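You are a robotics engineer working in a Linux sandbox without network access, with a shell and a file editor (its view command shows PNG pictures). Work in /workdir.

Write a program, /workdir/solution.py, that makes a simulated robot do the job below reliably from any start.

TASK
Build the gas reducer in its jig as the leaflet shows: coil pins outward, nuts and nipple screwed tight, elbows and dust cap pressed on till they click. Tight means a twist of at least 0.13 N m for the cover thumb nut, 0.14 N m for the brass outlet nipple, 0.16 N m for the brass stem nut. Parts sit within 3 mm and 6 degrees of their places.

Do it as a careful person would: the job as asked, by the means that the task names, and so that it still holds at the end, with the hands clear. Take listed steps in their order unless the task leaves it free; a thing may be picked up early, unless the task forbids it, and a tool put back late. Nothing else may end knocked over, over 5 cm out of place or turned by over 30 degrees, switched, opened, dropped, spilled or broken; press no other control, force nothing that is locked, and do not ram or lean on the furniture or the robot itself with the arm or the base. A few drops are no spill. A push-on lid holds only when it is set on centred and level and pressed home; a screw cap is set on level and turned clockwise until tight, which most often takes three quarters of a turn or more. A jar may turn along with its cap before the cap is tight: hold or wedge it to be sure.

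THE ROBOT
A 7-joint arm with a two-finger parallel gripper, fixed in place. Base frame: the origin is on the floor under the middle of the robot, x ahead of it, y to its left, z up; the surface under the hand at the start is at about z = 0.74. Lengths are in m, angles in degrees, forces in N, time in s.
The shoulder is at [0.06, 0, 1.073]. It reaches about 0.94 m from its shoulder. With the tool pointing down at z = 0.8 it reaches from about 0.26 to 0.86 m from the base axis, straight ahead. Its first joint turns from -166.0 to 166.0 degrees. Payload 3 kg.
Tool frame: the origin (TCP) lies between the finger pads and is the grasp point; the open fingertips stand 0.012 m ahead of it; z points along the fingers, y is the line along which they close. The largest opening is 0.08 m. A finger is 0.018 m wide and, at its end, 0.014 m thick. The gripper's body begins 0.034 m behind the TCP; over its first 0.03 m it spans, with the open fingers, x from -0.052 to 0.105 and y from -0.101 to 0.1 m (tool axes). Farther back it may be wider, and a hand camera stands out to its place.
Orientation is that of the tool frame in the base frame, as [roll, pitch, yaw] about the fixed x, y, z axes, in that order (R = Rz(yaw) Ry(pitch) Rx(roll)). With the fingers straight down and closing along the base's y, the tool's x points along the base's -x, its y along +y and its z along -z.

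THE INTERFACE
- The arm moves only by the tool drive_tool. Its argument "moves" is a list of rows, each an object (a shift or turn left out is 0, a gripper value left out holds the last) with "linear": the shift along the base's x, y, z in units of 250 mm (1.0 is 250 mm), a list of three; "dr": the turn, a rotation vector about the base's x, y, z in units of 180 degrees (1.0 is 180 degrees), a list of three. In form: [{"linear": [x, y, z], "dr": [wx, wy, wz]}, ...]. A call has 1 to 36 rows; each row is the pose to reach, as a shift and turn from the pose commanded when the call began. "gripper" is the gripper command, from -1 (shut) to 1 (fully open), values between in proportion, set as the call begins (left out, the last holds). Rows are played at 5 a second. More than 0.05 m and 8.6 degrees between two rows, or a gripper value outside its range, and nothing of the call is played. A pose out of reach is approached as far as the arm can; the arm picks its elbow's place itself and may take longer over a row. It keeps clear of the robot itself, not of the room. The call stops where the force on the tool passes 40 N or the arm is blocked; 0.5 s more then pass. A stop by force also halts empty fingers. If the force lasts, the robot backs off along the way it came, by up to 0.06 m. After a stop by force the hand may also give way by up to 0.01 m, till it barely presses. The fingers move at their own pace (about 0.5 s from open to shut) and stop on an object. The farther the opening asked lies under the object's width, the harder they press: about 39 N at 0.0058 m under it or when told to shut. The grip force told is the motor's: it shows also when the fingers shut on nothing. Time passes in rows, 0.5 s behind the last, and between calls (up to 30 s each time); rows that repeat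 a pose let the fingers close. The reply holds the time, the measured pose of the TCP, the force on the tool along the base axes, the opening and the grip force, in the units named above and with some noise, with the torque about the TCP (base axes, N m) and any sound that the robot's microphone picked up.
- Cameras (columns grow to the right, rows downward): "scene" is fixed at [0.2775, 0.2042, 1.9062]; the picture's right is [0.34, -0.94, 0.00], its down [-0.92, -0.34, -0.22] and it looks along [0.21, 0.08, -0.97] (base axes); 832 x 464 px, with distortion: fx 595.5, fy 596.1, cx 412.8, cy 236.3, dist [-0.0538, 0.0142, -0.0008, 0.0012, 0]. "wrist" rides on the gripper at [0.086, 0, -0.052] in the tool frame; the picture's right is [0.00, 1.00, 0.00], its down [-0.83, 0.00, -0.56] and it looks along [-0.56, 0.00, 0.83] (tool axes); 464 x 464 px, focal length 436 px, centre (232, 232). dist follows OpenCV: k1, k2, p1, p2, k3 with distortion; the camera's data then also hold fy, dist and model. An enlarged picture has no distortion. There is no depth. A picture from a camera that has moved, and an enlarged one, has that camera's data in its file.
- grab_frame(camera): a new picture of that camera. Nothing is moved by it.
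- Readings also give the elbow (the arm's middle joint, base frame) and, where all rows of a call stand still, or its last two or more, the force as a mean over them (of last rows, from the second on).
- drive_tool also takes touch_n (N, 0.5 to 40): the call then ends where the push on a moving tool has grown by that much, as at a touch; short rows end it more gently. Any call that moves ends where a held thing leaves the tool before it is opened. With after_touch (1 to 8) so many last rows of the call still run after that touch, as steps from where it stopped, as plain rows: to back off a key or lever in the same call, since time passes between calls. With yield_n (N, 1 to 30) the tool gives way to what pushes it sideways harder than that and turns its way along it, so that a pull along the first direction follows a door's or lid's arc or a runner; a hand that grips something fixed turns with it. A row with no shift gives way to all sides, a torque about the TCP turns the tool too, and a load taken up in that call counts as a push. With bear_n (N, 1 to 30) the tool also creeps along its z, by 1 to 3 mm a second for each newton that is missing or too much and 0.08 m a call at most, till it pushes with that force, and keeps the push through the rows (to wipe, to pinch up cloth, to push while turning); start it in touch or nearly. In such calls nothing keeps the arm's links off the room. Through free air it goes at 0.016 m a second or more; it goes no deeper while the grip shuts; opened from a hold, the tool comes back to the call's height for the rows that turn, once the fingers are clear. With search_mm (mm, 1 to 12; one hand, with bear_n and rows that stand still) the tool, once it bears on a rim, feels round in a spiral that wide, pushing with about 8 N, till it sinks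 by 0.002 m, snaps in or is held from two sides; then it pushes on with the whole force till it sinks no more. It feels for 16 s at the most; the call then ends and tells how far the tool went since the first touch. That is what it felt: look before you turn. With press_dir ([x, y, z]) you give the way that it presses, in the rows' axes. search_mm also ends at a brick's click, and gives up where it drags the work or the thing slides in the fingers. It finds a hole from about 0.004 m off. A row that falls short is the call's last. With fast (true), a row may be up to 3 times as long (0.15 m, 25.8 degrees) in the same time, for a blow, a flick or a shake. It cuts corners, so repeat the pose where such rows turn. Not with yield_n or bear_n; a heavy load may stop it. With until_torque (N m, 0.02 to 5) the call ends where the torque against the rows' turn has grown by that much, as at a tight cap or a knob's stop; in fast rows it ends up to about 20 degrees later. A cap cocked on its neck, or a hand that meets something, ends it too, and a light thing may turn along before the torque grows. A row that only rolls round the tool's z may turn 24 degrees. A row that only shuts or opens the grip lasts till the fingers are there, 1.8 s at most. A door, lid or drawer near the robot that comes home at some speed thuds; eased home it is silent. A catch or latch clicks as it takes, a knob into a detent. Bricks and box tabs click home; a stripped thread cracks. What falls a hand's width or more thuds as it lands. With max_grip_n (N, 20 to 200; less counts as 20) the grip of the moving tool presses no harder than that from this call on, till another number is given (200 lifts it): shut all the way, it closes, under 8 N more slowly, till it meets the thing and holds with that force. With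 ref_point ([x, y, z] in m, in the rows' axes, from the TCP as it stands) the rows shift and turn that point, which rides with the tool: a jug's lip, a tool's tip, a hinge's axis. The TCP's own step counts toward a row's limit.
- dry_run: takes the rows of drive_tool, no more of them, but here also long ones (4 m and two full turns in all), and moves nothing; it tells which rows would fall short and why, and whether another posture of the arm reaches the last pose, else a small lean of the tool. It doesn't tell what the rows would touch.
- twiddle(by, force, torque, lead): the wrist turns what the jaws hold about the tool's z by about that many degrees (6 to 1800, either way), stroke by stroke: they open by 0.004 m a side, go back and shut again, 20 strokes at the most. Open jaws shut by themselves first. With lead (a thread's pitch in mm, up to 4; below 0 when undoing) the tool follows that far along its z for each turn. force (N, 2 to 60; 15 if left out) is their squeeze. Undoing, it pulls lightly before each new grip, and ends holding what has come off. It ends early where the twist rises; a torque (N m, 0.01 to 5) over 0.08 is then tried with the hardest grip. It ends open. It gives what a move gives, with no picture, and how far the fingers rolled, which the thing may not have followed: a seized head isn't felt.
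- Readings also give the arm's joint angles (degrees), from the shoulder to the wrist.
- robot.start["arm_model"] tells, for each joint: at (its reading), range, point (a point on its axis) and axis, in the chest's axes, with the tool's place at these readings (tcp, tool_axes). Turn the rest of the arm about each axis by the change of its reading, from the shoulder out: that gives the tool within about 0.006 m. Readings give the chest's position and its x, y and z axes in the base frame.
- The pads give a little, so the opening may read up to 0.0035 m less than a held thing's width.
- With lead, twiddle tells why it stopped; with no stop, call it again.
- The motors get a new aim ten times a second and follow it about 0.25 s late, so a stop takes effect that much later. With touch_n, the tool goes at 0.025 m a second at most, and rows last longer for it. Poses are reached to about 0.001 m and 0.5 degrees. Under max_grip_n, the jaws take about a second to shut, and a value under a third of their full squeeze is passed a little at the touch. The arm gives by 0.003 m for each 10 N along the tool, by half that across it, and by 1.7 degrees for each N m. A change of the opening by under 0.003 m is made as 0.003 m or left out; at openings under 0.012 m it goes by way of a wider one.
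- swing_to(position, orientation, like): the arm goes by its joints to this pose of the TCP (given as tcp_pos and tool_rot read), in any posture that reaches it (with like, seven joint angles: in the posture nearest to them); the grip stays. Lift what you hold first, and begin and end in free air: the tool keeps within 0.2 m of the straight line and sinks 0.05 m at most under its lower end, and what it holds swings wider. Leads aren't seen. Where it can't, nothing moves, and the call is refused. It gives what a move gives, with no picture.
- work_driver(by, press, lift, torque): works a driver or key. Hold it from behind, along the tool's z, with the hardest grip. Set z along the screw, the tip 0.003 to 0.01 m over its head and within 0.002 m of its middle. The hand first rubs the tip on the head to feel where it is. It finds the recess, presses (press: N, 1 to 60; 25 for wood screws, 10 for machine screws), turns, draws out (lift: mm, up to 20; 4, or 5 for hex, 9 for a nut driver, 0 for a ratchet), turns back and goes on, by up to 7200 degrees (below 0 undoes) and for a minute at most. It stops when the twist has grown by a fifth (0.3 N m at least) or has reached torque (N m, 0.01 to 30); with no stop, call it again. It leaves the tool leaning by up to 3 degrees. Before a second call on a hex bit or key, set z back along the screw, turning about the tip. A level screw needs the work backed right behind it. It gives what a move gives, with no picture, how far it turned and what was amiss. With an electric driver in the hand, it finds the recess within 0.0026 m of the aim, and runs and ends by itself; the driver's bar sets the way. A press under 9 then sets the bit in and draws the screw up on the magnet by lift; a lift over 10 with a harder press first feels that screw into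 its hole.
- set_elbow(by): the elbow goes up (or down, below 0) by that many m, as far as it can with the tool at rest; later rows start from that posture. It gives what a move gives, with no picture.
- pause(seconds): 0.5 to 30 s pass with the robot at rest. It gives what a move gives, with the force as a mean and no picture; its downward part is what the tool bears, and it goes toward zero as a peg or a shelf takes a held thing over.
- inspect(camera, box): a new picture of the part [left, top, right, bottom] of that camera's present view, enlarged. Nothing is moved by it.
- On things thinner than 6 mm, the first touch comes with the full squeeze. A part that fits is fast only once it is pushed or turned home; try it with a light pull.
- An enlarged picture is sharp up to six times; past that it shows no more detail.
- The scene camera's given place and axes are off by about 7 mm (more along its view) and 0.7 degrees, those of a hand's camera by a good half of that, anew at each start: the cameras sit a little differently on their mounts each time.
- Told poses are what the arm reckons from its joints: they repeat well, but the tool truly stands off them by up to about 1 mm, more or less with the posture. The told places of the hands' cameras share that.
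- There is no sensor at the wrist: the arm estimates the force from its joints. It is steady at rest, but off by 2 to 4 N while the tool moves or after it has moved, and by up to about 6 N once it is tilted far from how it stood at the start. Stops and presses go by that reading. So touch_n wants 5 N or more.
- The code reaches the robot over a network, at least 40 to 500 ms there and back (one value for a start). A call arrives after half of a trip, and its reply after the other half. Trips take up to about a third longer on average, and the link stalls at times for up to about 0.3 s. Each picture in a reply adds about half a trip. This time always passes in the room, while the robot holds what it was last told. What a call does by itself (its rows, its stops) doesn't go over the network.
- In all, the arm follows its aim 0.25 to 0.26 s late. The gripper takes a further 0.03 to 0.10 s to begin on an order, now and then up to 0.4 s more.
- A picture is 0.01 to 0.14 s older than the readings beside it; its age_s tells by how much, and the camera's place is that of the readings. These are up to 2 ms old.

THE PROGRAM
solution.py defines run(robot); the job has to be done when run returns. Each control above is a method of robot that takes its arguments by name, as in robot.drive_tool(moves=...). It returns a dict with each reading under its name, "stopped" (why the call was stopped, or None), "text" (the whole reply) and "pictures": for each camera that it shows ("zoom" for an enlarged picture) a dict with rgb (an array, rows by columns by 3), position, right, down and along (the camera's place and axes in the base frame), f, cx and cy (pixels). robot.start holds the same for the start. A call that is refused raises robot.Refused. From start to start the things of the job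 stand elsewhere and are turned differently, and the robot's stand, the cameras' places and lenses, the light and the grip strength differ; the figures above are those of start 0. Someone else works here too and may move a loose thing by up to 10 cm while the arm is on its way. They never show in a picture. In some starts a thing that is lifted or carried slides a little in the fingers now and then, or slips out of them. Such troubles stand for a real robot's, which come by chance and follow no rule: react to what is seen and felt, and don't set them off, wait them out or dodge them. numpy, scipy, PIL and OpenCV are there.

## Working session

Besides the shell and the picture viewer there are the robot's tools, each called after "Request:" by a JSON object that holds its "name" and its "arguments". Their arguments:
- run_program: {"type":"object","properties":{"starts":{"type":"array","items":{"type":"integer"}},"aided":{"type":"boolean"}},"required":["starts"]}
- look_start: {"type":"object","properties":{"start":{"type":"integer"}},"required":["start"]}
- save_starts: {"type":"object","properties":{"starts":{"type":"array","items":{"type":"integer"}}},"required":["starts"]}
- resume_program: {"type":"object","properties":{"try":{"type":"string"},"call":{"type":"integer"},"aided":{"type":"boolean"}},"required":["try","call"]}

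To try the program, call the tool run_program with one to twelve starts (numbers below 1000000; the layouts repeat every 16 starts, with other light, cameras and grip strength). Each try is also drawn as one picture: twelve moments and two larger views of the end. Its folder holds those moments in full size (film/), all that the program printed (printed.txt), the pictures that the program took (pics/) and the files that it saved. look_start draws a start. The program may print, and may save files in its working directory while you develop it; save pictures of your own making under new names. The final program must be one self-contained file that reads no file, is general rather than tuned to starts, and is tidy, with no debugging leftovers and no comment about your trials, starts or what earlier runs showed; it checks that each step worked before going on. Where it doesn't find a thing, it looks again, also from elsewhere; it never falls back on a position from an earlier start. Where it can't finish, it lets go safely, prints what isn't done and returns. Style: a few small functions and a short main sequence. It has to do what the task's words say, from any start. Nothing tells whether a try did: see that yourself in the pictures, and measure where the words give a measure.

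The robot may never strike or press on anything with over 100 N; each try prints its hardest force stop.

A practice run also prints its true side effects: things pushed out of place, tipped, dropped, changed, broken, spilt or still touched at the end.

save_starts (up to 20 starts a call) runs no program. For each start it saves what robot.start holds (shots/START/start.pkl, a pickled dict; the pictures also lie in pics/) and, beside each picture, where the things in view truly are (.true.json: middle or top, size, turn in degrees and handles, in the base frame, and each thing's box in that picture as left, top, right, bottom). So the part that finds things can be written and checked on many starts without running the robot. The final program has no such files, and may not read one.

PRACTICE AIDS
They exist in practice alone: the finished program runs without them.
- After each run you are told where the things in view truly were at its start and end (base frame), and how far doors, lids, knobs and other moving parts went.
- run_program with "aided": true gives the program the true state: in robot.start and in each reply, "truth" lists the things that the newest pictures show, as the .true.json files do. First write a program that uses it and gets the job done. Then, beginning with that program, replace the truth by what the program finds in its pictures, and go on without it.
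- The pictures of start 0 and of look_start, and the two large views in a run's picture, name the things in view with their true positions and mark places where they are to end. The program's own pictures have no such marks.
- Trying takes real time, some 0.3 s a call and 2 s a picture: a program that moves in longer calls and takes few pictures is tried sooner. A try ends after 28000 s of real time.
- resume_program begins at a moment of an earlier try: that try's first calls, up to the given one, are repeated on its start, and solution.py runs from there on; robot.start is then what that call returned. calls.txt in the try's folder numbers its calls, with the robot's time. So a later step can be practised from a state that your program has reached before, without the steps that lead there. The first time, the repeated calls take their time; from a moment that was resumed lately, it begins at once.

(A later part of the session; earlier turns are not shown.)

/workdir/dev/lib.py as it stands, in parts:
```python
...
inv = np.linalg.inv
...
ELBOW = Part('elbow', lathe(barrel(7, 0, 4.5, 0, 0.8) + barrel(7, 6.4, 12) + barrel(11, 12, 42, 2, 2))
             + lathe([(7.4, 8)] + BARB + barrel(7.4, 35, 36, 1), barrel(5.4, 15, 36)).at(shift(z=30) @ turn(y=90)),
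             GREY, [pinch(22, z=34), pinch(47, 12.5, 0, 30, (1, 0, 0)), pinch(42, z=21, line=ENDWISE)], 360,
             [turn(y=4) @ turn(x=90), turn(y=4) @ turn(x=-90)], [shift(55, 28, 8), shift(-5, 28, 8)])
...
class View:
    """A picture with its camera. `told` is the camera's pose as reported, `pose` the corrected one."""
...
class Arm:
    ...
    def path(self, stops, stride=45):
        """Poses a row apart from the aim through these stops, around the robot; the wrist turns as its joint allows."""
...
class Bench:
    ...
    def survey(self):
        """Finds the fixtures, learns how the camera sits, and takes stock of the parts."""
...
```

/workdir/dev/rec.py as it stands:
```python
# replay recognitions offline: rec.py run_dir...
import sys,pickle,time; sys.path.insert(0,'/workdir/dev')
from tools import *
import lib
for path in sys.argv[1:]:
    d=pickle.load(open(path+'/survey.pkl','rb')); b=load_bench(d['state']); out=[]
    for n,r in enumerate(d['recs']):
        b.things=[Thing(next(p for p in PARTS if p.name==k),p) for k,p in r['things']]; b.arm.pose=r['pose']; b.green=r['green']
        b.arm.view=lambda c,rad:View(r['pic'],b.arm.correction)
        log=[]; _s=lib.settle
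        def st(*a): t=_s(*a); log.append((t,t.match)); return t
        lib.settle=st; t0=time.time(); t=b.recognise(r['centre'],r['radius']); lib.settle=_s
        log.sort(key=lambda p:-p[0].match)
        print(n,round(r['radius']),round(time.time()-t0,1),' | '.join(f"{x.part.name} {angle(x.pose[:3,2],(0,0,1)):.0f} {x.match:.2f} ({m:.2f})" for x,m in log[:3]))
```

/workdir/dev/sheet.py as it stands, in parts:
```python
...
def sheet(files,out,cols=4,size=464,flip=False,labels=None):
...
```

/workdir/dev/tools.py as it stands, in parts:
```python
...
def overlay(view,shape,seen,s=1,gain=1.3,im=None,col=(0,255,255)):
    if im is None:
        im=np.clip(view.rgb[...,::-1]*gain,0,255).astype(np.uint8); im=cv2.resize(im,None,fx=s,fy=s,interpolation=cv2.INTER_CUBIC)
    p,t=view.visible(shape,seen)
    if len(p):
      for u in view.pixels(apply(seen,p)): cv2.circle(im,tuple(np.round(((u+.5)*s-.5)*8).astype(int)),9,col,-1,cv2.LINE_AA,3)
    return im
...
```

```bash
cd /workdir && grep -v "^ rec" runs/016_start5/log.txt | cut -c1-300 | sed -n '14,75p'; python - <<'E'
import pickle
s=pickle.load(open('/workdir/shots/5/start.pkl','rb'))
print(s['arm_model']); print(s['text'][:1500] if 'text' in s else s.keys())
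E
```

```text
  placed off [ 0.16 -0.37 -0.08] jig z 48.9
    #173 drive {'gripper': -0.2} t 270.7 [390.1 320.7 800. ] F [-1.8, 0.1, 3.2] gap 31.7 0.2 j [ 45  18   0 144   0  18 -31] 
   m40 d [ 0.02 -0.22 -0.12] [-0.23 -0.09 -0.  ] match 0.77
  RESULT copper washer True [ 0.03 -0.23 -0.12] [-0.23 -0.09 -0.  ] 0.77
== plan nipple False t 273.4 at [284.14 320.67 749.17] tilt 92 tool [133.28   0.     0.  ] -> [662.05  -4.32 750.24] [105.  -0.   0.] held [-41.97  -0.     2.81] w 15.9 e 0.5 cpu 1.8
   m41 d [-0.46  0.42  0.  ] [-0.   -0.    0.89] match 0.4
    #180 drive {'gripper': -0.45} t 280.9 [290.5 312.5 784.8] F [-1.9, -1.1, 0.7] gap 22.1 0.2 j [ 43  15   8 156 -12  10 -72] 
    #181 drive {'touch_n': 8} t 283.0 [289.9 312.2 752.9] F [-0.3, -0.5, 0.5] gap 22.1 0.1 j [ 47  22   3 154 -15   5 -69] 
    #182 drive {'gripper': -1.0} t 284.2 [289.9 312.1 752.8] F [0.0, -0.7, 0.3] gap 14.5 40.2 j [ 47  22   3 154 -15   5 -69] 
   m42 d [ 0.54  0.09 -0.21] [ 0.    0.92 -0.16] match 0.44
   m43 d [-2.86  0.12 -0.39] [-0.02 -5.37 -0.29] match 0.42
   m44 d [ 0.59 -0.49 -0.13] [ 0.07 -2.25  0.19] match 0.37
    #187 drive {'touch_n': 8} t 292.8 [672.5 -44.6 752.9] F [-1.4, -0.5, 0.4] gap 14.5 40.1 j [   1   41   -5  110    8   29 -115] stopped in row 2: TOUCH
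  placed off [-0.24 -0.08  0.05] jig z 10.9
    #188 drive {'gripper': -0.45} t 293.9 [672.5 -44.7 752.9] F [-1.1, -0.3, 0.4] gap 22.5 0.1 j [   1   41   -5  110    8   29 -115] 
   m45 d [-0.04  0.67  0.04] [ 0.07  0.03 -0.22] match 0.36
  RESULT nipple False [0.07 0.7  0.09] [ 0.07  0.03 -0.22] 0.36
== plan nipple False t 296.9 at [669.78 -34.08 749.34] tilt 92 tool [105.18 -36.    -0.25] -> [641.76 275.59 747.96] [105.    55.78  -0.  ] held [-32.03   0.02  30.34] w 15.9 e 10.4 cpu 0.5
   m46 d [-0.07  1.05  0.01] [-0.   -0.   -0.21] match 0.43
    #195 drive {'gripper': -0.45} t 302.2 [673.4 -47.8 787.7] F [-1.0, -0.7, -0.7] gap 22.3 0.0 j [ -21   46   10   96   28   60 -136] 
    #196 drive {'touch_n': 8} t 304.3 [674.  -47.3 756.4] F [0.8, -0.5, -0.1] gap 22.3 0.1 j [ -20   49    9   94   29   59 -138] 
    #197 drive {'gripper': -1.0} t 305.6 [673.7 -47.2 756.2] F [-0.1, 0.8, -0.9] gap 14.7 40.1 j [ -20   49    9   94   29   58 -138] 
    #198 drive {} t 307.3 [673.9 -48.3 829.7] F [1.2, -1.2, -1.6] gap 0.0 29.8 j [ -11   34    4  107   18   47 -126] stopped in row 5: the held thing left the tool; the commanded pose is now the measured one
  placed off [  20.53 -280.56    2.34] jig z 10.9
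TROUBLE the arm was stopped: stopped in row 5: the held thing left the tool; the commanded pose is now the measured one
    #199 drive {'gripper': -0.8} t 308.5 [673.9 -48.3 829.7] F [-1.4, 0.9, -1.1] gap 8.0 0.0 j [ -11   34    4  106   18   47 -126] 
== plan elbow False t 310.0 at [661.81 396.83 749.48] tilt 90 tool [63.28 -0.    4.  ] -> [ 33.   553.53 750.35] [-180.    0.    4.] held [-30.    12.26   6.4 ] w 47 e 4.5 cpu 1.1
   m47 d [-0.02  0.37  0.01] [0.  0.  0.5] match 0.28
    #204 drive {'gripper': 0.35} t 317.9 [658.7 388.7 785.6] F [-0.6, 0.0, 0.1] gap 54.0 0.0 j [ 33  52  -1  82   6  48 -35] 
    #205 drive {'touch_n': 8} t 320.0 [658.6 389.1 755.8] F [0.3, -0.7, -0.3] gap 54.0 0.1 j [ 33  56  -1  80   6  46 -35] 
    #206 drive {'gripper': -1.0} t 321.3 [658.5 389.1 755.8] F [-0.3, -0.2, -0.1] gap 46.2 39.7 j [ 33  56  -1  80   6  46 -35] 
   m48 d [-1.21  0.18  1.01] [-2.97  0.04 -1.02] match 0.37
   m49 d [ 0.94  0.67 -0.06] [-0.65 -3.84  0.2 ] match 0.36
   m50 d [-1.93  0.16  0.37] [-2.02 -6.48 -0.72] match 0.34
    #211 drive {'touch_n': 8} t 330.2 [ 64.2 566.7 756.6] F [0.3, -1.7, 2.3] gap 46.0 40.2 j [ 67  38  20 119 -27  28 -71] 
  placed off [ 0.35  0.3  -0.17] jig z 10.8
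    #212 drive {'gripper': 0.35} t 331.5 [ 64.  566.7 755.7] F [0.4, -0.8, -0.7] gap 54.0 0.0 j [ 67  38  20 119 -27  28 -71] 
   m51 d [-0.71  0.91 -2.59] [-4.    0.48 -0.45] match 0.42
  RESULT elbow False [-0.79  1.17 -1.55] [-4.    0.48 -0.45] 0.42
== plan elbow False t 334.3 at [ 54.35 566.3  749.29] tilt 90 tool [-4.83 49.83 -6.32] -> [730.15 187.2  747.36] [105.   -40.01  -0.  ] held [ 13.88 -12.    30.51] w 47 e 14.0 cpu 0.2
   m52 d [-0.02 -0.23 -0.  ] [ 0.    0.   -1.05] match 0.24
    #220 drive {'gripper': 0.35} t 345.0 [ 67.5 567.3 788.4] F [-1.4, 0.8, -0.2] gap 54.0 0.1 j [ 65  41  14 109  47  59  43] 
    #221 drive {'touch_n': 8} t 347.1 [ 67.  567.  757.9] F [-0.8, 1.2, -0.8] gap 54.0 0.1 j [ 65  45  14 107  47  57  42] 
    #222 drive {'gripper': -1.0} t 348.9 [ 67.3 567.3 757.9] F [-0.4, -0.5, 0.4] gap 46.0 39.7 j [ 65  45  14 107  47  57  42] 
   m53 d [ 0.6  -1.05  0.79] [ 1.17 -4.62  0.62] match 0.37
   m54 d [-0.67 -1.01  0.75] [-0.8  -0.98  1.06] match 0.14
   m55 d [-1.06  1.36 -0.11] [-0.63  1.14 -1.23] match 0.19
    #227 drive {'touch_n': 8} t 361.3 [720.7 175.4 793.5] F [0.6, -0.3, -1.1] gap 46.0 40.2 j [  -8   52   19   88   25   52 -118] stopped in row 3: TOUCH
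    #228 drive {'bear_n': 8, 'search_mm': 3, 'press_dir': [0, 0, -1]} t 368.0 [717.3 179.6 780.3] F [0.3, 0.7, -0.6] gap 46.0 39.8 j [  -8   53   20   88   25   51 -119] the tool went since the first touch: [-0.0034, 0.004, -0.0129] | stopped in row 3: it sank and bears again, or is held from two si
    #229 drive {'touch_n': 8} t 368.9 [717.4 179.5 780.3] F [-0.1, 0.8, 1.6] gap 46.0 40.4 j [  -8   53   20   88   25   51 -119] 
  placed off [-2.71  4.46  0.13] jig z 8.1
    #230 drive {'gripper': 0.35} t 370.1 [717.4 179.7 778. ] F [0.5, 0.4, -1.0] gap 54.0 0.1 j [  -8   53   20   88   25   51 -119] 
   m56 d [-0.08 -0.56 -0.15] [5.98 2.41 1.2 ] match 0.32
  RESULT elbow False [-1.06  1.87 -0.13] [5.98 2.41 1.2 ] 0.32
== plan elbow True t 373.0 at [715.26 187.97 768.36] tilt 1 tool [15.41 -0.    0.88] -> [357.32 353.33 775.33] [44.92  0.62 -0.05] held [-0.36  0.   37.  ] w 22 e 0.4 cpu 0.1
   m57 d [ 0.49 -0.21  0.  ] [-0.   -0.    0.41] match 0.32
    #238 drive {'gripper': -0.28} t 381.3 [728.6 189.3 813.9] F [-0.2, -0.6, -0.8] gap 29.0 0.1 j [ 28  46 -15  91  16  45  -5] 
    #239 drive {'touch_n': 8} t 383.4 [728.3 189.8 784.9] F [0.0, -0.1, 0.5] gap 29.0 0.0 j [ 28  49 -14  90  16  43  -5] 
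    #240 drive {'gripper': -1.0} t 384.6 [728.2 189.8 784.7] F [-0.8, -0.9, 0.9] gap 21.0 40.1 j [ 28  49 -14  90  16  43  -5] 
   m58 d [0.13 0.53 0.98] [ 0.63  2.86 -0.05] match 0.4
   m59 d [-3.25 -0.32  0.6 ] [ 0.48 -3.79  0.05] match 0.4
   m60 d [0.6  0.12 1.01] [0.57 2.83 0.  ] match 0.41
{'at': [60.28, -4.51, 1.9, 118.96, 0.16, 65.52, 62.02], 'range': [[-164.0, 164.0], [-99.0, 99.0], [-164.0, 164.0], [6.0, 174.0], [-164.0, 164.0], [-33.0, 179.0], [-209.0, 119.0]], 'point': [[0.06, 0.0, 0.0], [0.06, 0.0, 0.0], [0.0477, -0.0216, 0.315], [0.0861, 0.0512, 0.3215], [0.2654, 0.3904, 0.2376], [0.2654, 0.3904, 0.2376], [0.3066, 0.4682, 0.1307]], 'axis': [[0.0, 0.0, 1.0], [-0.8684, 0.4958, 0.0], [-0.0389, -0.0682, 0.9969], [-0.8844, 0.4668, -0.0026], [0.4259, 0.8045, -0.4139], [-0.8838, 0.4678, -0.0001], [0.0003, 0.0003, -1.0]], 'slides': [False, False, False, False, False, False, False], 'tcp': [0.3066, 0.4683, 0.0307], 'tool_axes': [[-1.0, -0.0016, -0.0003], [-0.0016, 1.0, 0.0003], [0.0003, 0.0003, -1.0]]}
time: 0.0
tcp_pos: [0.3067, 0.4683, 1.1038]
tool_rot: [180.0, 0.0, -179.9]
contact_force: [0.0, 0.0, 0.0]
wrist_torque: [0.0, 0.0, 0.0]
finger_gap: 0.08
gripper_force: 0.1
joint angles: [60.3, -4.5, 1.9, 119.0, 0.2, 65.5, 62.0]
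elbow: [0.0859, 0.0508, 1.395]
chest position: [-0.0, -0.0001, 1.0729]
chest axes: [[1.0, 0.0, 0.0], [0.0, 1.0, 0.0], [0.0, 0.0, 1.0]]
```

```bash
cd /workdir && ls runs/016_start5 runs/016_start5/film | grep -v "^m" | head -40; cat runs/016_start5/printed.txt | tail; tail -5 runs/016_start5/calls.txt
```

```text
runs/016_start5:
calib.pkl
calls.txt
film
film.png
log.txt
pics
printed.txt
solution.py
survey.pkl

runs/016_start5/film:
00_0s.png
01_20s.png
02_53s.png
03_83s.png
04_107s.png
05_131s.png
06_165s.png
07_195s.png
08_244s.png
09_289s.png
10_358s.png
11_405s.png
247 399.6 s drive_tool
248 401.1 s drive_tool
249 401.9 s drive_tool
250 404.5 s drive_tool
251 404.7 s inspect
```

View /workdir/runs/016_start5/film.png

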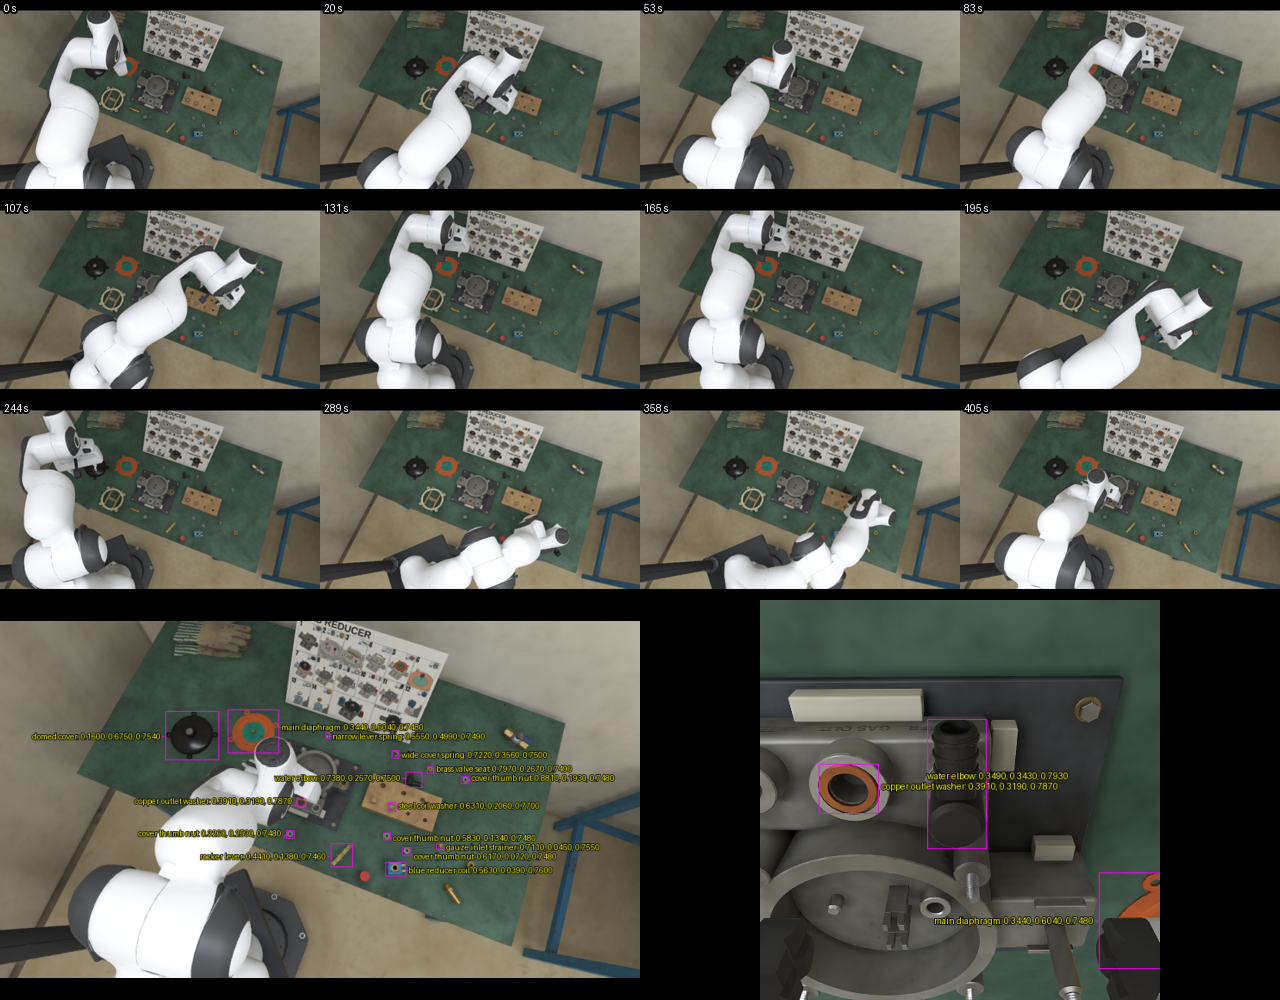

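```bash
cd /workdir && python - <<'E'
import json,glob,collections,numpy as np
D=collections.defaultdict(dict)
for s in range(16):
    for f in glob.glob(f'shots/{s}/pics/*.true.json'):
        for t in json.load(open(f))['things']:
            c=np.array(t['centre'])*1000
            D[t['name']][(s,int(c[0]),int(c[1]))]=(np.hypot(c[0]-60,c[1]),t['tilt'],t['foot_top_z'][1]-t['foot_top_z'][0])
for n,v in D.items():
    print(n,len(v),sorted(int(x[0]) for x in v.values()), set((x[1],round(x[2]*1000)) for x in v.values()))
E
ls runs/014_start7
```

```text
brass valve seat 16 [336, 488, 538, 541, 618, 630, 654, 663, 666, 668, 703, 708, 722, 747, 749, 783] {(0, 18), (69, 25)}
narrow lever spring 16 [392, 393, 447, 492, 493, 521, 574, 586, 606, 609, 702, 719, 729, 747, 771, 809] {(0, 18)}
rocker lever 16 [346, 401, 405, 410, 425, 431, 467, 485, 505, 519, 525, 551, 661, 669, 729, 754] {(0, 12)}
lugged cover gasket 16 [368, 392, 447, 450, 454, 464, 469, 474, 494, 498, 510, 510, 529, 547, 557, 576] {(0, 1)}
main diaphragm 16 [567, 630, 631, 636, 648, 652, 656, 660, 667, 667, 695, 708, 710, 714, 720, 756] {(0, 16)}
wide cover spring 16 [335, 395, 438, 441, 456, 515, 528, 535, 542, 559, 585, 637, 645, 675, 751, 859] {(0, 20)}
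domed cover 16 [521, 549, 618, 639, 653, 675, 681, 682, 703, 703, 709, 714, 749, 764, 796, 828] {(0, 28)}
copper outlet washer 16 [524, 531, 540, 571, 586, 586, 587, 592, 604, 617, 625, 629, 634, 634, 635, 652] {(0, 2)}
gauze inlet strainer 16 [321, 370, 381, 474, 475, 538, 613, 619, 641, 648, 652, 652, 698, 716, 727, 813] {(0, 30), (90, 17)}
blue reducer coil 16 [302, 305, 332, 351, 359, 363, 373, 391, 428, 429, 466, 504, 543, 681, 749, 770] {(0, 39)}
steel coil washer 16 [542, 556, 563, 588, 608, 608, 615, 616, 622, 640, 642, 653, 653, 656, 657, 675] {(0, 2)}
cover thumb nut 64 [315, 321, 340, 348, 361, 367, 378, 380, 392, 395, 401, 402, 409, 414, 428, 431, 433, 433, 444, 461, 464, 476, 485, 487, 488, 490, 491, 491, 506, 518, 529, 539, 549, 554, 561, 561, 562, 571, 596, 619, 622, 634, 649, 658, 662, 664, 672, 679, 682, 682, 682, 701, 701, 712, 714, 715, 761, 766, 778, 797, 839, 839, 843, 847] {(0, 16)}
water elbow 16 [414, 518, 537, 539, 540, 547, 618, 651, 655, 684, 725, 735, 762, 777, 777, 858] {(76, 41), (93, 29), (90, 26)}
calls.txt
film
film.png
log.txt
pics
printed.txt
solution.py
survey.pkl
```

```bash
cd /workdir && python - <<'E'
import json,glob,collections,numpy as np
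for s in range(16):
    for f in glob.glob(f'shots/{s}/pics/*.true.json'):
        for t in json.load(open(f))['things']:
            if (t['name']=='water elbow' or t['tilt']>0) and 'scene' in f: print(s,t['name'],t['centre'],t['size'],t['yaw'],t['tilt'],t['foot_top_z'])
E
for s in 0 1 2 3 4 5 6 7 8 9 10 11; do ls runs/014_start$s/survey.pkl; done 2>&1 | wc -l; cat dev/sheet.py
```

```text
0 gauze inlet strainer [0.653, 0.421, 0.746] [0.012, 0.012, 0.03] 135.0 90 [0.737, 0.754]
0 water elbow [0.868, 0.289, 0.75] [0.022, 0.047, 0.042] -54.0 90 [0.737, 0.763]
1 water elbow [0.566, 0.111, 0.75] [0.022, 0.047, 0.042] 125.0 90 [0.737, 0.763]
2 water elbow [0.809, 0.209, 0.75] [0.022, 0.047, 0.042] 36.0 90 [0.737, 0.763]
3 water elbow [0.501, 0.524, 0.75] [0.022, 0.047, 0.042] 110.0 90 [0.737, 0.763]
4 brass valve seat [0.605, 0.474, 0.747] [0.016, 0.016, 0.018] -42.0 69 [0.735, 0.76]
4 water elbow [0.678, 0.008, 0.75] [0.022, 0.047, 0.042] 100.0 90 [0.737, 0.763]
5 water elbow [0.738, 0.257, 0.75] [0.022, 0.047, 0.042] -38.0 90 [0.737, 0.763]
6 water elbow [0.581, 0.141, 0.75] [0.022, 0.047, 0.042] 91.0 90 [0.737, 0.763]
7 water elbow [0.713, -0.062, 0.75] [0.022, 0.047, 0.042] -21.0 76 [0.729, 0.77]
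8 water elbow [0.452, 0.136, 0.75] [0.022, 0.047, 0.042] 42.0 90 [0.737, 0.763]
9 water elbow [0.503, 0.304, 0.751] [0.022, 0.047, 0.042] 17.0 93 [0.736, 0.765]
10 water elbow [0.797, 0.249, 0.75] [0.022, 0.047, 0.042] 146.0 90 [0.737, 0.763]
11 water elbow [0.762, 0.218, 0.75] [0.022, 0.047, 0.042] 38.0 90 [0.737, 0.763]
12 water elbow [0.6, 0.004, 0.75] [0.022, 0.047, 0.042] -169.0 90 [0.737, 0.763]
13 water elbow [0.603, 0.071, 0.75] [0.022, 0.047, 0.042] -89.0 90 [0.737, 0.763]
14 water elbow [0.818, -0.084, 0.75] [0.022, 0.047, 0.042] 166.0 90 [0.737, 0.763]
15 water elbow [0.709, -0.058, 0.75] [0.022, 0.047, 0.042] -90.0 90 [0.737, 0.763]
12
import sys,cv2,numpy as np
def sheet(files,out,cols=4,size=464,flip=False,labels=None):
    ims=[]
    for n,f in enumerate(files):
        im=cv2.imread(f) if isinstance(f,str) else f
        if im is None: im=np.zeros((size,size,3),np.uint8)
        s=size/max(im.shape[:2]); im=cv2.resize(im,None,fx=s,fy=s,interpolation=cv2.INTER_AREA if s<1 else cv2.INTER_CUBIC)
        if flip: im=im[::-1,::-1]
        c=np.zeros((size,size,3),np.uint8); c[:im.shape[0],:im.shape[1]]=im[:size,:size]
        t=labels[n] if labels else (f.split('/')[-1][:-4] if isinstance(f,str) else str(n))
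        cv2.putText(c,t,(3,14),0,.5,(0,255,255),1); ims.append(c)
    while len(ims)%cols: ims.append(np.zeros_like(ims[0]))
    cv2.imwrite(out,np.vstack([np.hstack(ims[i:i+cols]) for i in range(0,len(ims),cols)]))
if __name__=='__main__':
    sheet(sys.argv[4:],sys.argv[1],int(sys.argv[2]),int(sys.argv[3]))
```

```bash
cd /workdir && python - <<'E'
import sys,pickle; sys.path.insert(0,'dev')
from tools import *
ims=[];lab=[]
for run in ['014_start7','014_start9','014_start3','016_start5','014_start2']:
    d=pickle.load(open(f'runs/{run}/survey.pkl','rb'))
    for r in d['recs']:
        if (r['got'] and r['got'][0]=='elbow') or (not r['got'] and 20<r['radius']<35):
            v=View(r['pic'],d['state']['corr'])
            im=np.clip((v.rgb[...,::-1]/255.)**.6*330,0,255).astype(np.uint8)
            if r['got']: im=overlay(v,ELBOW.shape,inv(v.pose)@r['got'][1],im=im)
            ims.append(im); lab.append(run+' %.2f'%(r['got'][2] if r['got'] else 0)+str(np.round(r['centre'][:2])))
sheet(ims[:12],'/tmp/e.png',4,400,labels=lab[:12])
E
```

```text
(no output)
```

View /tmp/e.png

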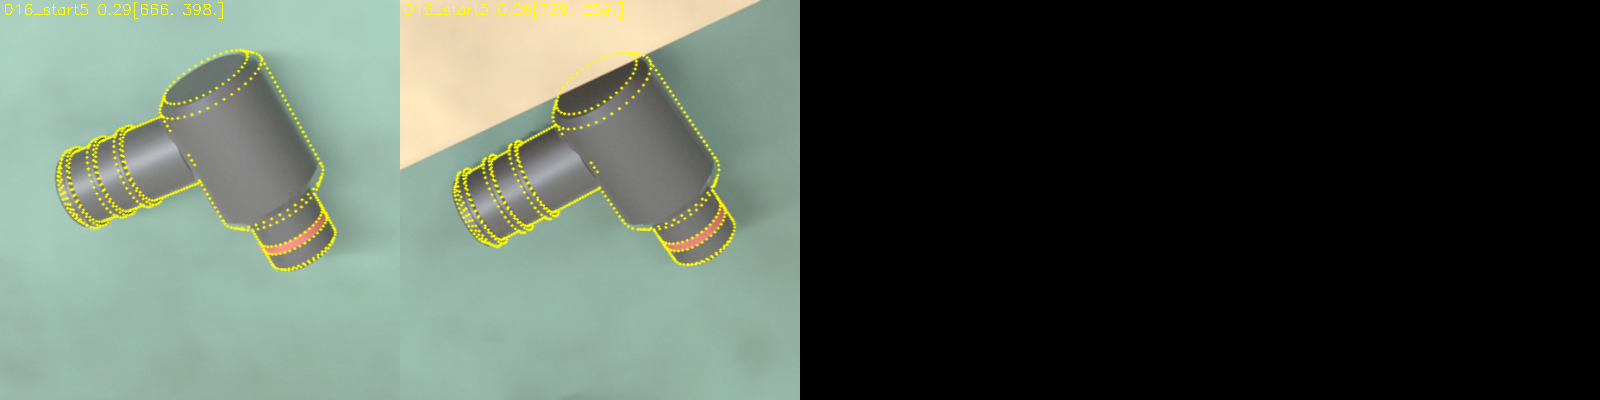

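```bash
cd /workdir && for r in runs/014_start* runs/015_start5 runs/016_start*; do echo $r $(grep END $r/log.txt); done; grep -h "twidd" runs/0{08,09,10,11}*/printed.txt runs/0{08,09,10,11}*/log.txt 2>/dev/null | cut -c1-420 | head -12; grep -v "^ rec" runs/016_start5/log.txt | cut -c1-420 | sed -n '76,100p'
```

```text
runs/014_start0 END real 2 cpu 0 robot 0
runs/014_start1 END real 1 cpu 0 robot 0
runs/014_start10 END real 2 cpu 0 robot 0
runs/014_start11 END real 3 cpu 0 robot 0
runs/014_start2 END real 2 cpu 0 robot 0
runs/014_start3 END real 2 cpu 0 robot 0
runs/014_start4 END real 2 cpu 0 robot 0
runs/014_start5 END real 2 cpu 0 robot 0
runs/014_start6 END real 4 cpu 0 robot 0
runs/014_start7 END real 3 cpu 0 robot 0
runs/014_start8 END real 2 cpu 0 robot 0
runs/014_start9 END real 2 cpu 0 robot 0
runs/015_start5 END real 238 cpu 93 robot 194.7
runs/016_start0 END real 192 cpu 46 robot 154.2
runs/016_start1 END real 543 cpu 59 robot 418.0
runs/016_start3 END real 501 cpu 51 robot 405.0
runs/016_start5 END real 475 cpu 65 robot 404.5
    twidd {'by': 1800, 'force': 15, 'torque': 0.2, 'lead': 1} t 214.1 [495.5 499.6 821.6] F [0.6, -0.1, -0.5] gap 29.2 0.1 j [ 73  43 -26  99  26  44 118] fingers rolled: 1060.0 | strokes: 7
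    #244 drive {'touch_n': 8} t 391.9 [357.5 352.9 822.9] F [-1.4, -0.8, 1.3] gap 21.0 39.7 j [ 57  14  -6 146   6  18   1] stopped in row 4: TOUCH
    #245 drive {'bear_n': 8, 'search_mm': 3, 'press_dir': [0, 0, -1]} t 395.6 [357.7 352.3 812.1] F [0.2, 0.3, 1.5] gap 21.0 39.9 j [ 56  16  -6 145   6  17   0] the tool went since the first touch: [0.0001, -0.0005, -0.0106] | stopped in row 3: it sank and bears again, or is held from two sides; the commanded pose is now the measured one
    #246 drive {'touch_n': 8} t 396.5 [357.8 352.3 812. ] F [-0.4, -0.3, 1.9] gap 21.0 39.9 j [ 56  16  -6 145   6  17   0] 
  placed off [-0.13 -1.49 -1.7 ] jig z 34.3
    #247 drive {'bear_n': 25} t 399.6 [358.1 353.  810.8] F [-6.8, -7.2, 25.0] gap 21.0 39.7 j [ 56  16  -5 145   6  16   0] heard: snap
    #248 drive {'gripper': -0.28} t 401.1 [358.4 353.5 810.7] F [0.6, -0.1, 0.1] gap 29.0 0.2 j [ 56  16  -5 145   6  17   0] 
   m61 d [-0.35 -0.91 -1.02] [-1.81  2.65  0.3 ] match 0.35
  RESULT elbow True [-1.38 -1.54 -1.68] [-1.81  2.65  0.3 ] 0.35
END real 475 cpu 65 robot 404.5
```

```bash
cd /workdir && grep "^ rec" runs/016_start5/log.txt | cut -c1-120; grep "^ rec" runs/016_start1/log.txt | cut -c1-120 | grep -i none
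```

```text
 rec m3 [666. 398.] 28 ('elbow', 0.29, 'tilt', 90) 1.9
 rec m4 [723. 356.] 15 ('wide spring', 0.38, 'tilt', 0) 0.7
 rec m5 [556. 502.] 11 ('narrow spring', 0.39, 'tilt', 0) 1.3
 rec m6 [440. 138.] 42 ('lever', 0.56, 'tilt', 0) 0.8
 rec m7 [281. 322.] 36 ('nipple', 0.21, 'tilt', 92) 0.9
 rec m8 [474.  54.] 22 ('dust cap', 0.55, 'tilt', 0) 0.4
 rec m9 [325. 255.] 12 ('thumb nut', 0.51, 'tilt', 0) 0.8
 rec m10 [586. 134.] 12 ('thumb nut', 0.55, 'tilt', 0) 0.8
 rec m11 [473.  56.] 7 None 0.1
 rec m12 [739. 259.] 28 ('elbow', 0.26, 'tilt', 90) 2.0
 rec m13 [618.  72.] 12 ('thumb nut', 0.47, 'tilt', 0) 0.6
 rec m14 [714.  44.] 13 ('strainer', 0.7, 'tilt', 0) 0.5
 rec m15 [800. 269.] 12 ('valve seat', 0.67, 'tilt', 0) 0.7
 rec m16 [887. 195.] 12 None 0.6
 rec m17 [561.  47.] 35 ('coil', 0.71, 'tilt', 0) 0.8
 rec m18 [771. -41.] 15 ('stem nut', 0.71, 'tilt', 0) 0.4
 rec m19 [473.  55.] 8 None 0.1
 rec m20 [185. 433.] 87 ('gasket', 0.53, 'tilt', 0) 1.6
 rec m21 [341. 601.] 86 ('diaphragm', 0.7, 'tilt', 0) 0.5
 rec m22 [161. 672.] 82 ('cover', 0.6, 'tilt', 0) 0.6
 rec m23 [472.  56.] 8 None 0.1
 rec m24 [886. 195.] 12 None 0.6
 rec m25 [886. 194.] 11 None 0.6
 rec m26 [472.  56.] 7 None 0.1
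 rec m27 [472.  55.] 8 None 0.1
 rec m28 [473.  56.] 8 None 0.1
 rec m29 [886. 195.] 12 None 0.6
 rec m30 [886. 196.] 12 None 0.6
 rec m31 [1081.  242.] 13 None 0.4
 rec m32 [473.  56.] 9 None 0.1
 rec m33 [473.  56.] 9 None 0.1
 rec m34 [886. 194.] 12 None 0.7
 rec m35 [473.  56.] 7 None 0.1
 rec m10 [812. 144.] 22 None 0.1
 rec m21 [812. 144.] 21 None 0.1
 rec m22 [812. 144.] 22 None 0.1
 rec m23 [812. 144.] 21 None 0.1
 rec m24 [813. 143.] 22 None 0.1
 rec m25 [812. 145.] 21 None 0.1
 rec m26 [613. 545.] 69 None 0.2
```

```bash
cd /workdir && python dev/sheet.py /tmp/s.png 4 380 runs/016_start5/m016.jpg runs/016_start5/m024.jpg runs/016_start5/m007.jpg runs/016_start5/m008.jpg runs/016_start1/m010.jpg runs/016_start1/m021.jpg runs/016_start5/m031.jpg runs/016_start1/m026.jpg; python dev/rec.py runs/016_start5 runs/016_start1 | cut -c1-170
```

```text
0 28 1.9 elbow 90 0.29 (0.32) | elbow 0 0.19 (0.22) | elbow 90 0.15 (0.17)
1 15 0.7 wide spring 0 0.38 (0.43) | thumb nut 180 0.23 (0.27) | thumb nut 0 0.22 (0.27)
2 11 1.3 narrow spring 0 0.39 (0.41) | narrow spring 90 0.27 (0.31) | narrow spring 90 0.22 (0.25)
3 42 0.7 lever 0 0.56 (0.58) | lever 0 0.46 (0.48) | nipple 92 0.17 (0.20)
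4 36 0.9 nipple 92 0.21 (0.22) | nipple 92 0.21 (0.23) | lever 0 0.14 (0.18)
5 22 0.4 dust cap 0 0.55 (0.63) | dust cap 180 0.29 (0.33) | dust cap 90 0.16 (0.17)
6 12 0.8 thumb nut 0 0.51 (0.55) | thumb nut 180 0.23 (0.25) | thumb nut 90 0.15 (0.17)
7 12 0.7 thumb nut 0 0.55 (0.65) | thumb nut 180 0.27 (0.31) | thumb nut 90 0.14 (0.17)
8 7 0.0 
9 28 1.9 elbow 90 0.26 (0.29) | elbow 90 0.18 (0.22) | elbow 90 0.14 (0.16)
10 12 0.7 thumb nut 0 0.47 (0.52) | thumb nut 180 0.21 (0.23) | thumb nut 90 0.14 (0.16)
11 13 0.5 strainer 0 0.70 (0.71) | valve seat 90 0.20 (0.23) | valve seat 180 0.20 (0.24)
12 12 0.6 valve seat 0 0.67 (0.69) | valve seat 69 0.26 (0.28) | valve seat 90 0.18 (0.19)
13 12 0.6 thumb nut 90 0.14 (0.18) | thumb nut 90 0.14 (0.17) | thumb nut 90 0.11 (0.14)
14 35 0.8 coil 0 0.71 (0.75) | coil 0 0.57 (0.62) | coil 0 0.35 (0.40)
15 15 0.4 stem nut 0 0.71 (0.72) | stem nut 180 0.29 (0.30) | stem nut 90 0.21 (0.23)
16 8 0.0 
17 87 0.9 gasket 0 0.49 (0.56) | gasket 0 0.18 (0.22)
18 86 0.5 diaphragm 0 0.70 (0.72)
19 82 0.5 cover 0 0.60 (0.63) | gasket 0 0.15 (0.18)
20 8 0.0 
21 12 0.6 thumb nut 90 0.13 (0.16) | thumb nut 90 0.13 (0.15) | thumb nut 90 0.12 (0.14)
22 11 0.5 thumb nut 90 0.15 (0.18) | thumb nut 90 0.13 (0.16) | thumb nut 90 0.11 (0.14)
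23 7 0.0 
24 8 0.0 
25 8 0.0 
26 12 0.5 thumb nut 90 0.13 (0.16) | thumb nut 90 0.13 (0.16) | thumb nut 90 0.12 (0.15)
27 12 0.5 thumb nut 90 0.12 (0.14) | thumb nut 90 0.11 (0.14) | thumb nut 90 0.11 (0.13)
28 13 0.3 steel washer 0 0.09 (0.15) | thumb nut 90 0.09 (0.13) | thumb nut 90 0.08 (0.12)
29 9 0.0 
30 9 0.0 
31 12 0.6 thumb nut 90 0.12 (0.14) | thumb nut 90 0.12 (0.14) | thumb nut 90 0.11 (0.14)
32 7 0.0 
0 12 0.8 strainer 0 0.62 (0.63) | valve seat 69 0.29 (0.31) | valve seat 90 0.27 (0.30)
1 33 0.9 coil 0 0.64 (0.67) | coil 0 0.51 (0.55) | coil 0 0.32 (0.37)
2 29 2.4 elbow 90 0.28 (0.30) | elbow 0 0.23 (0.27) | elbow 90 0.13 (0.15)
3 12 0.6 thumb nut 0 0.49 (0.55) | thumb nut 180 0.27 (0.30) | thumb nut 90 0.15 (0.17)
4 12 0.8 thumb nut 0 0.51 (0.59) | thumb nut 180 0.25 (0.28) | thumb nut 90 0.15 (0.17)
5 11 0.3 wide spring 0 0.36 (0.40)
6 34 0.9 nipple 92 0.40 (0.41) | nipple 92 0.28 (0.30) | strainer 90 0.14 (0.17)
7 22 0.0 
8 17 0.6 stem nut 0 0.67 (0.69) | stem nut 180 0.32 (0.33) | stem nut 90 0.22 (0.24)
9 27 1.2 elbow 90 0.28 (0.30) | elbow 0 0.20 (0.24) | elbow 90 0.14 (0.17)
10 12 0.5 thumb nut 0 0.75 (0.80) | thumb nut 180 0.40 (0.42) | thumb nut 90 0.19 (0.21)
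11 11 0.5 thumb nut 0 0.57 (0.65) | thumb nut 180 0.26 (0.29) | thumb nut 90 0.14 (0.16)
12 11 0.5 valve seat 0 0.81 (0.82) | valve seat 180 0.33 (0.34) | valve seat 90 0.17 (0.19)
13 10 0.6 narrow spring 0 0.33 (0.36) | narrow spring 90 0.24 (0.27) | narrow spring 90 0.22 (0.25)
14 42 0.7 lever 0 0.48 (0.49) | lever 0 0.37 (0.39) | nipple 92 0.13 (0.15)
15 87 0.9 gasket 0 0.55 (0.64) | gasket 0 0.14 (0.17)
16 85 0.3 diaphragm 0 0.77 (0.78)
17 83 0.5 cover 0 0.63 (0.65) | gasket 0 0.25 (0.30)
18 21 0.0 
19 22 0.0 
20 21 0.1 
21 22 0.0 
22 21 0.0 
23 69 0.2 
```

View /tmp/s.png

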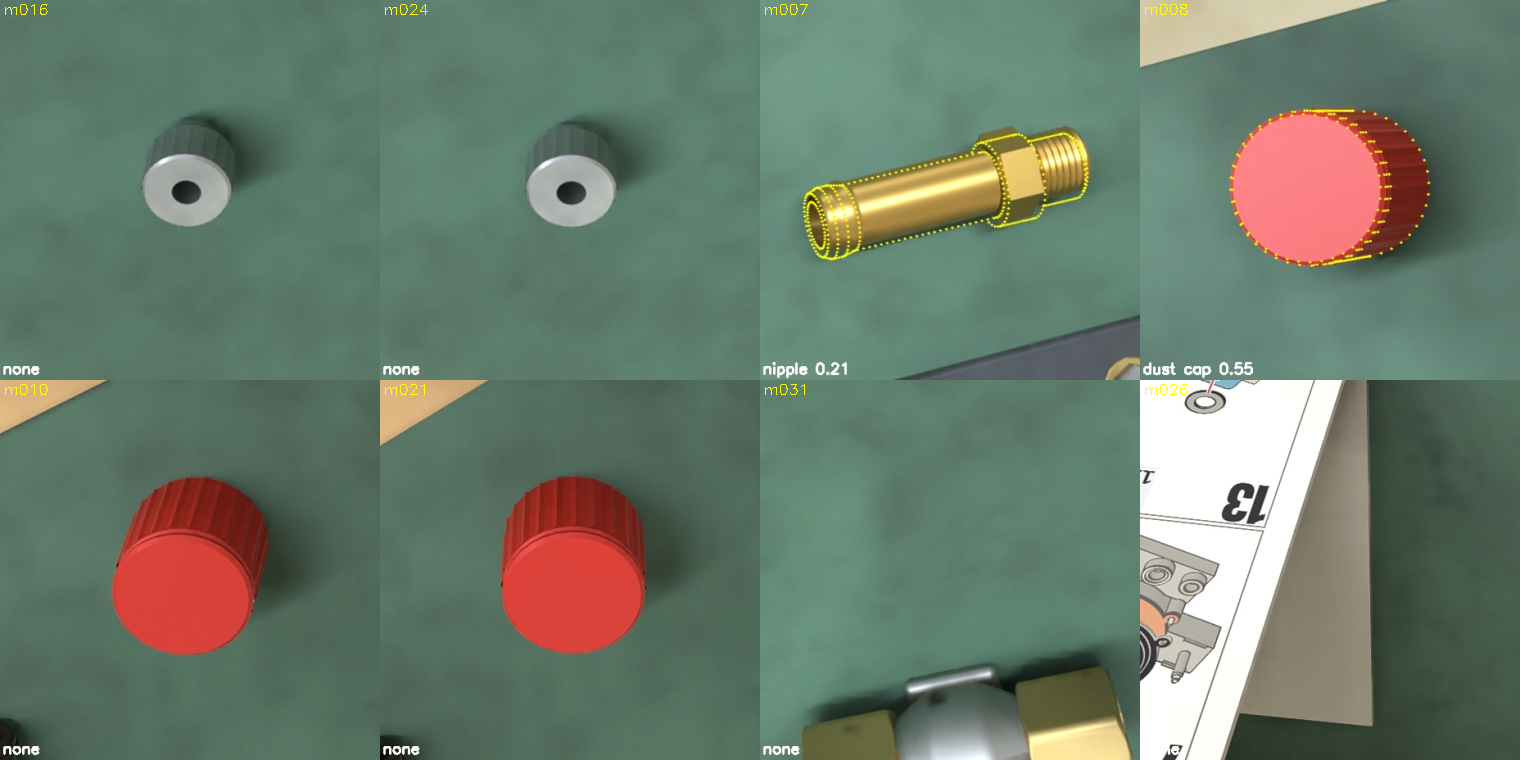

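```bash
cd /workdir && ls runs/016_start3/pics | tail -4; python dev/sheet.py /tmp/s.png 4 400 runs/016_start3/m045.jpg runs/016_start3/pics/$(ls runs/016_start3/pics | grep png | tail -1) runs/016_start1/m041.jpg runs/016_start1/m061.jpg runs/016_start5/m053.jpg runs/016_start5/m056.jpg runs/016_start5/m058.jpg runs/016_start5/m061.jpg
```

```text
187_zoom.json
187_zoom.png
194_zoom.json
194_zoom.png
```

View /tmp/s.png

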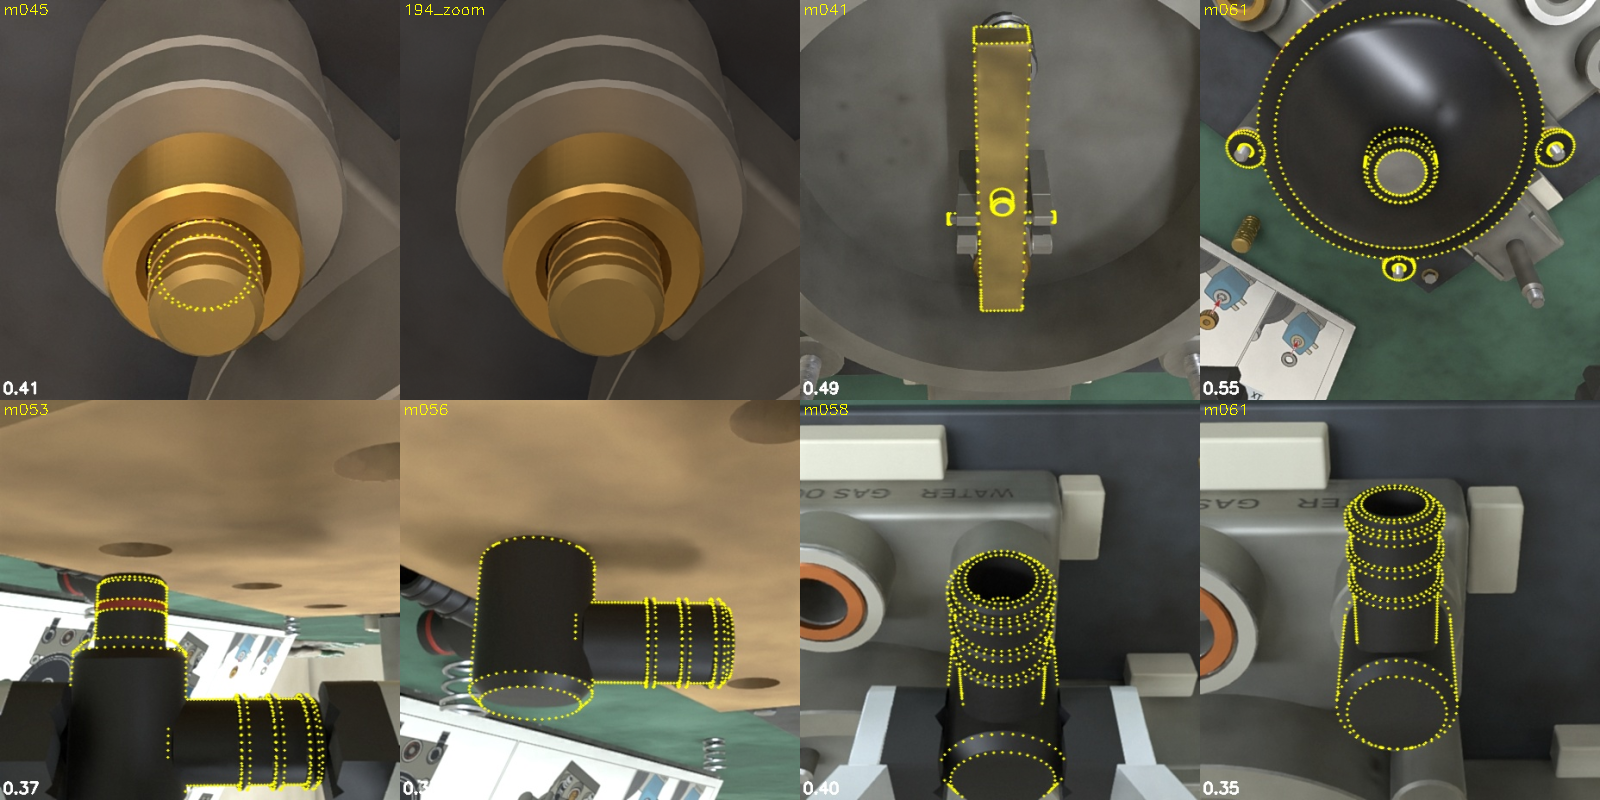

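```bash
cd /workdir && python - <<'E'
import sys,pickle; sys.path.insert(0,'dev')
from tools import *
ims=[];lab=[]
for run in ['016_start0','016_start3','016_start1','015_start5']:
    d=pickle.load(open(f'runs/{run}/survey.pkl','rb'))
    for r in d['recs']:
        if (r['got'] and r['got'][0] in('strainer','nipple')):
            v=View(r['pic'],d['state']['corr'])
            im=np.clip(v.rgb[...,::-1]*1.3,0,255).astype(np.uint8)
            ims.append(im); lab.append(run+' %.2f'%(r['got'][2] if r['got'] else 0))
sheet(ims[:8],'/tmp/e.png',4,420,labels=lab[:8])
E
ls dev/*.png /tmp/*leaf* 2>/dev/null; ls runs/00[2-7]*/ | grep -v "^m\|film\|pics\|calls\|printed\|solution" | head -40
```

```text
runs/002_start0/:
jig.pkl
jig_zoom.png
leaf.pkl
leaf_zoom.png
w1.pkl
w1_wrist.png
z0.pkl
z0_zoom.png
z1.pkl
z1_zoom.png
z2.pkl
z2_zoom.png
z3.pkl
z3_zoom.png

runs/003_start0/:
w1.pkl
w1_wrist.png
z00.pkl
z00_zoom.png
z01.pkl
z01_zoom.png
z02.pkl
z02_zoom.png
z03.pkl
z03_zoom.png
z10.pkl
z10_zoom.png
z11.pkl
z11_zoom.png
z12.pkl
z12_zoom.png
z13.pkl
z13_zoom.png
z20.pkl
z20_zoom.png
z21.pkl
z21_zoom.png
z22.pkl
```

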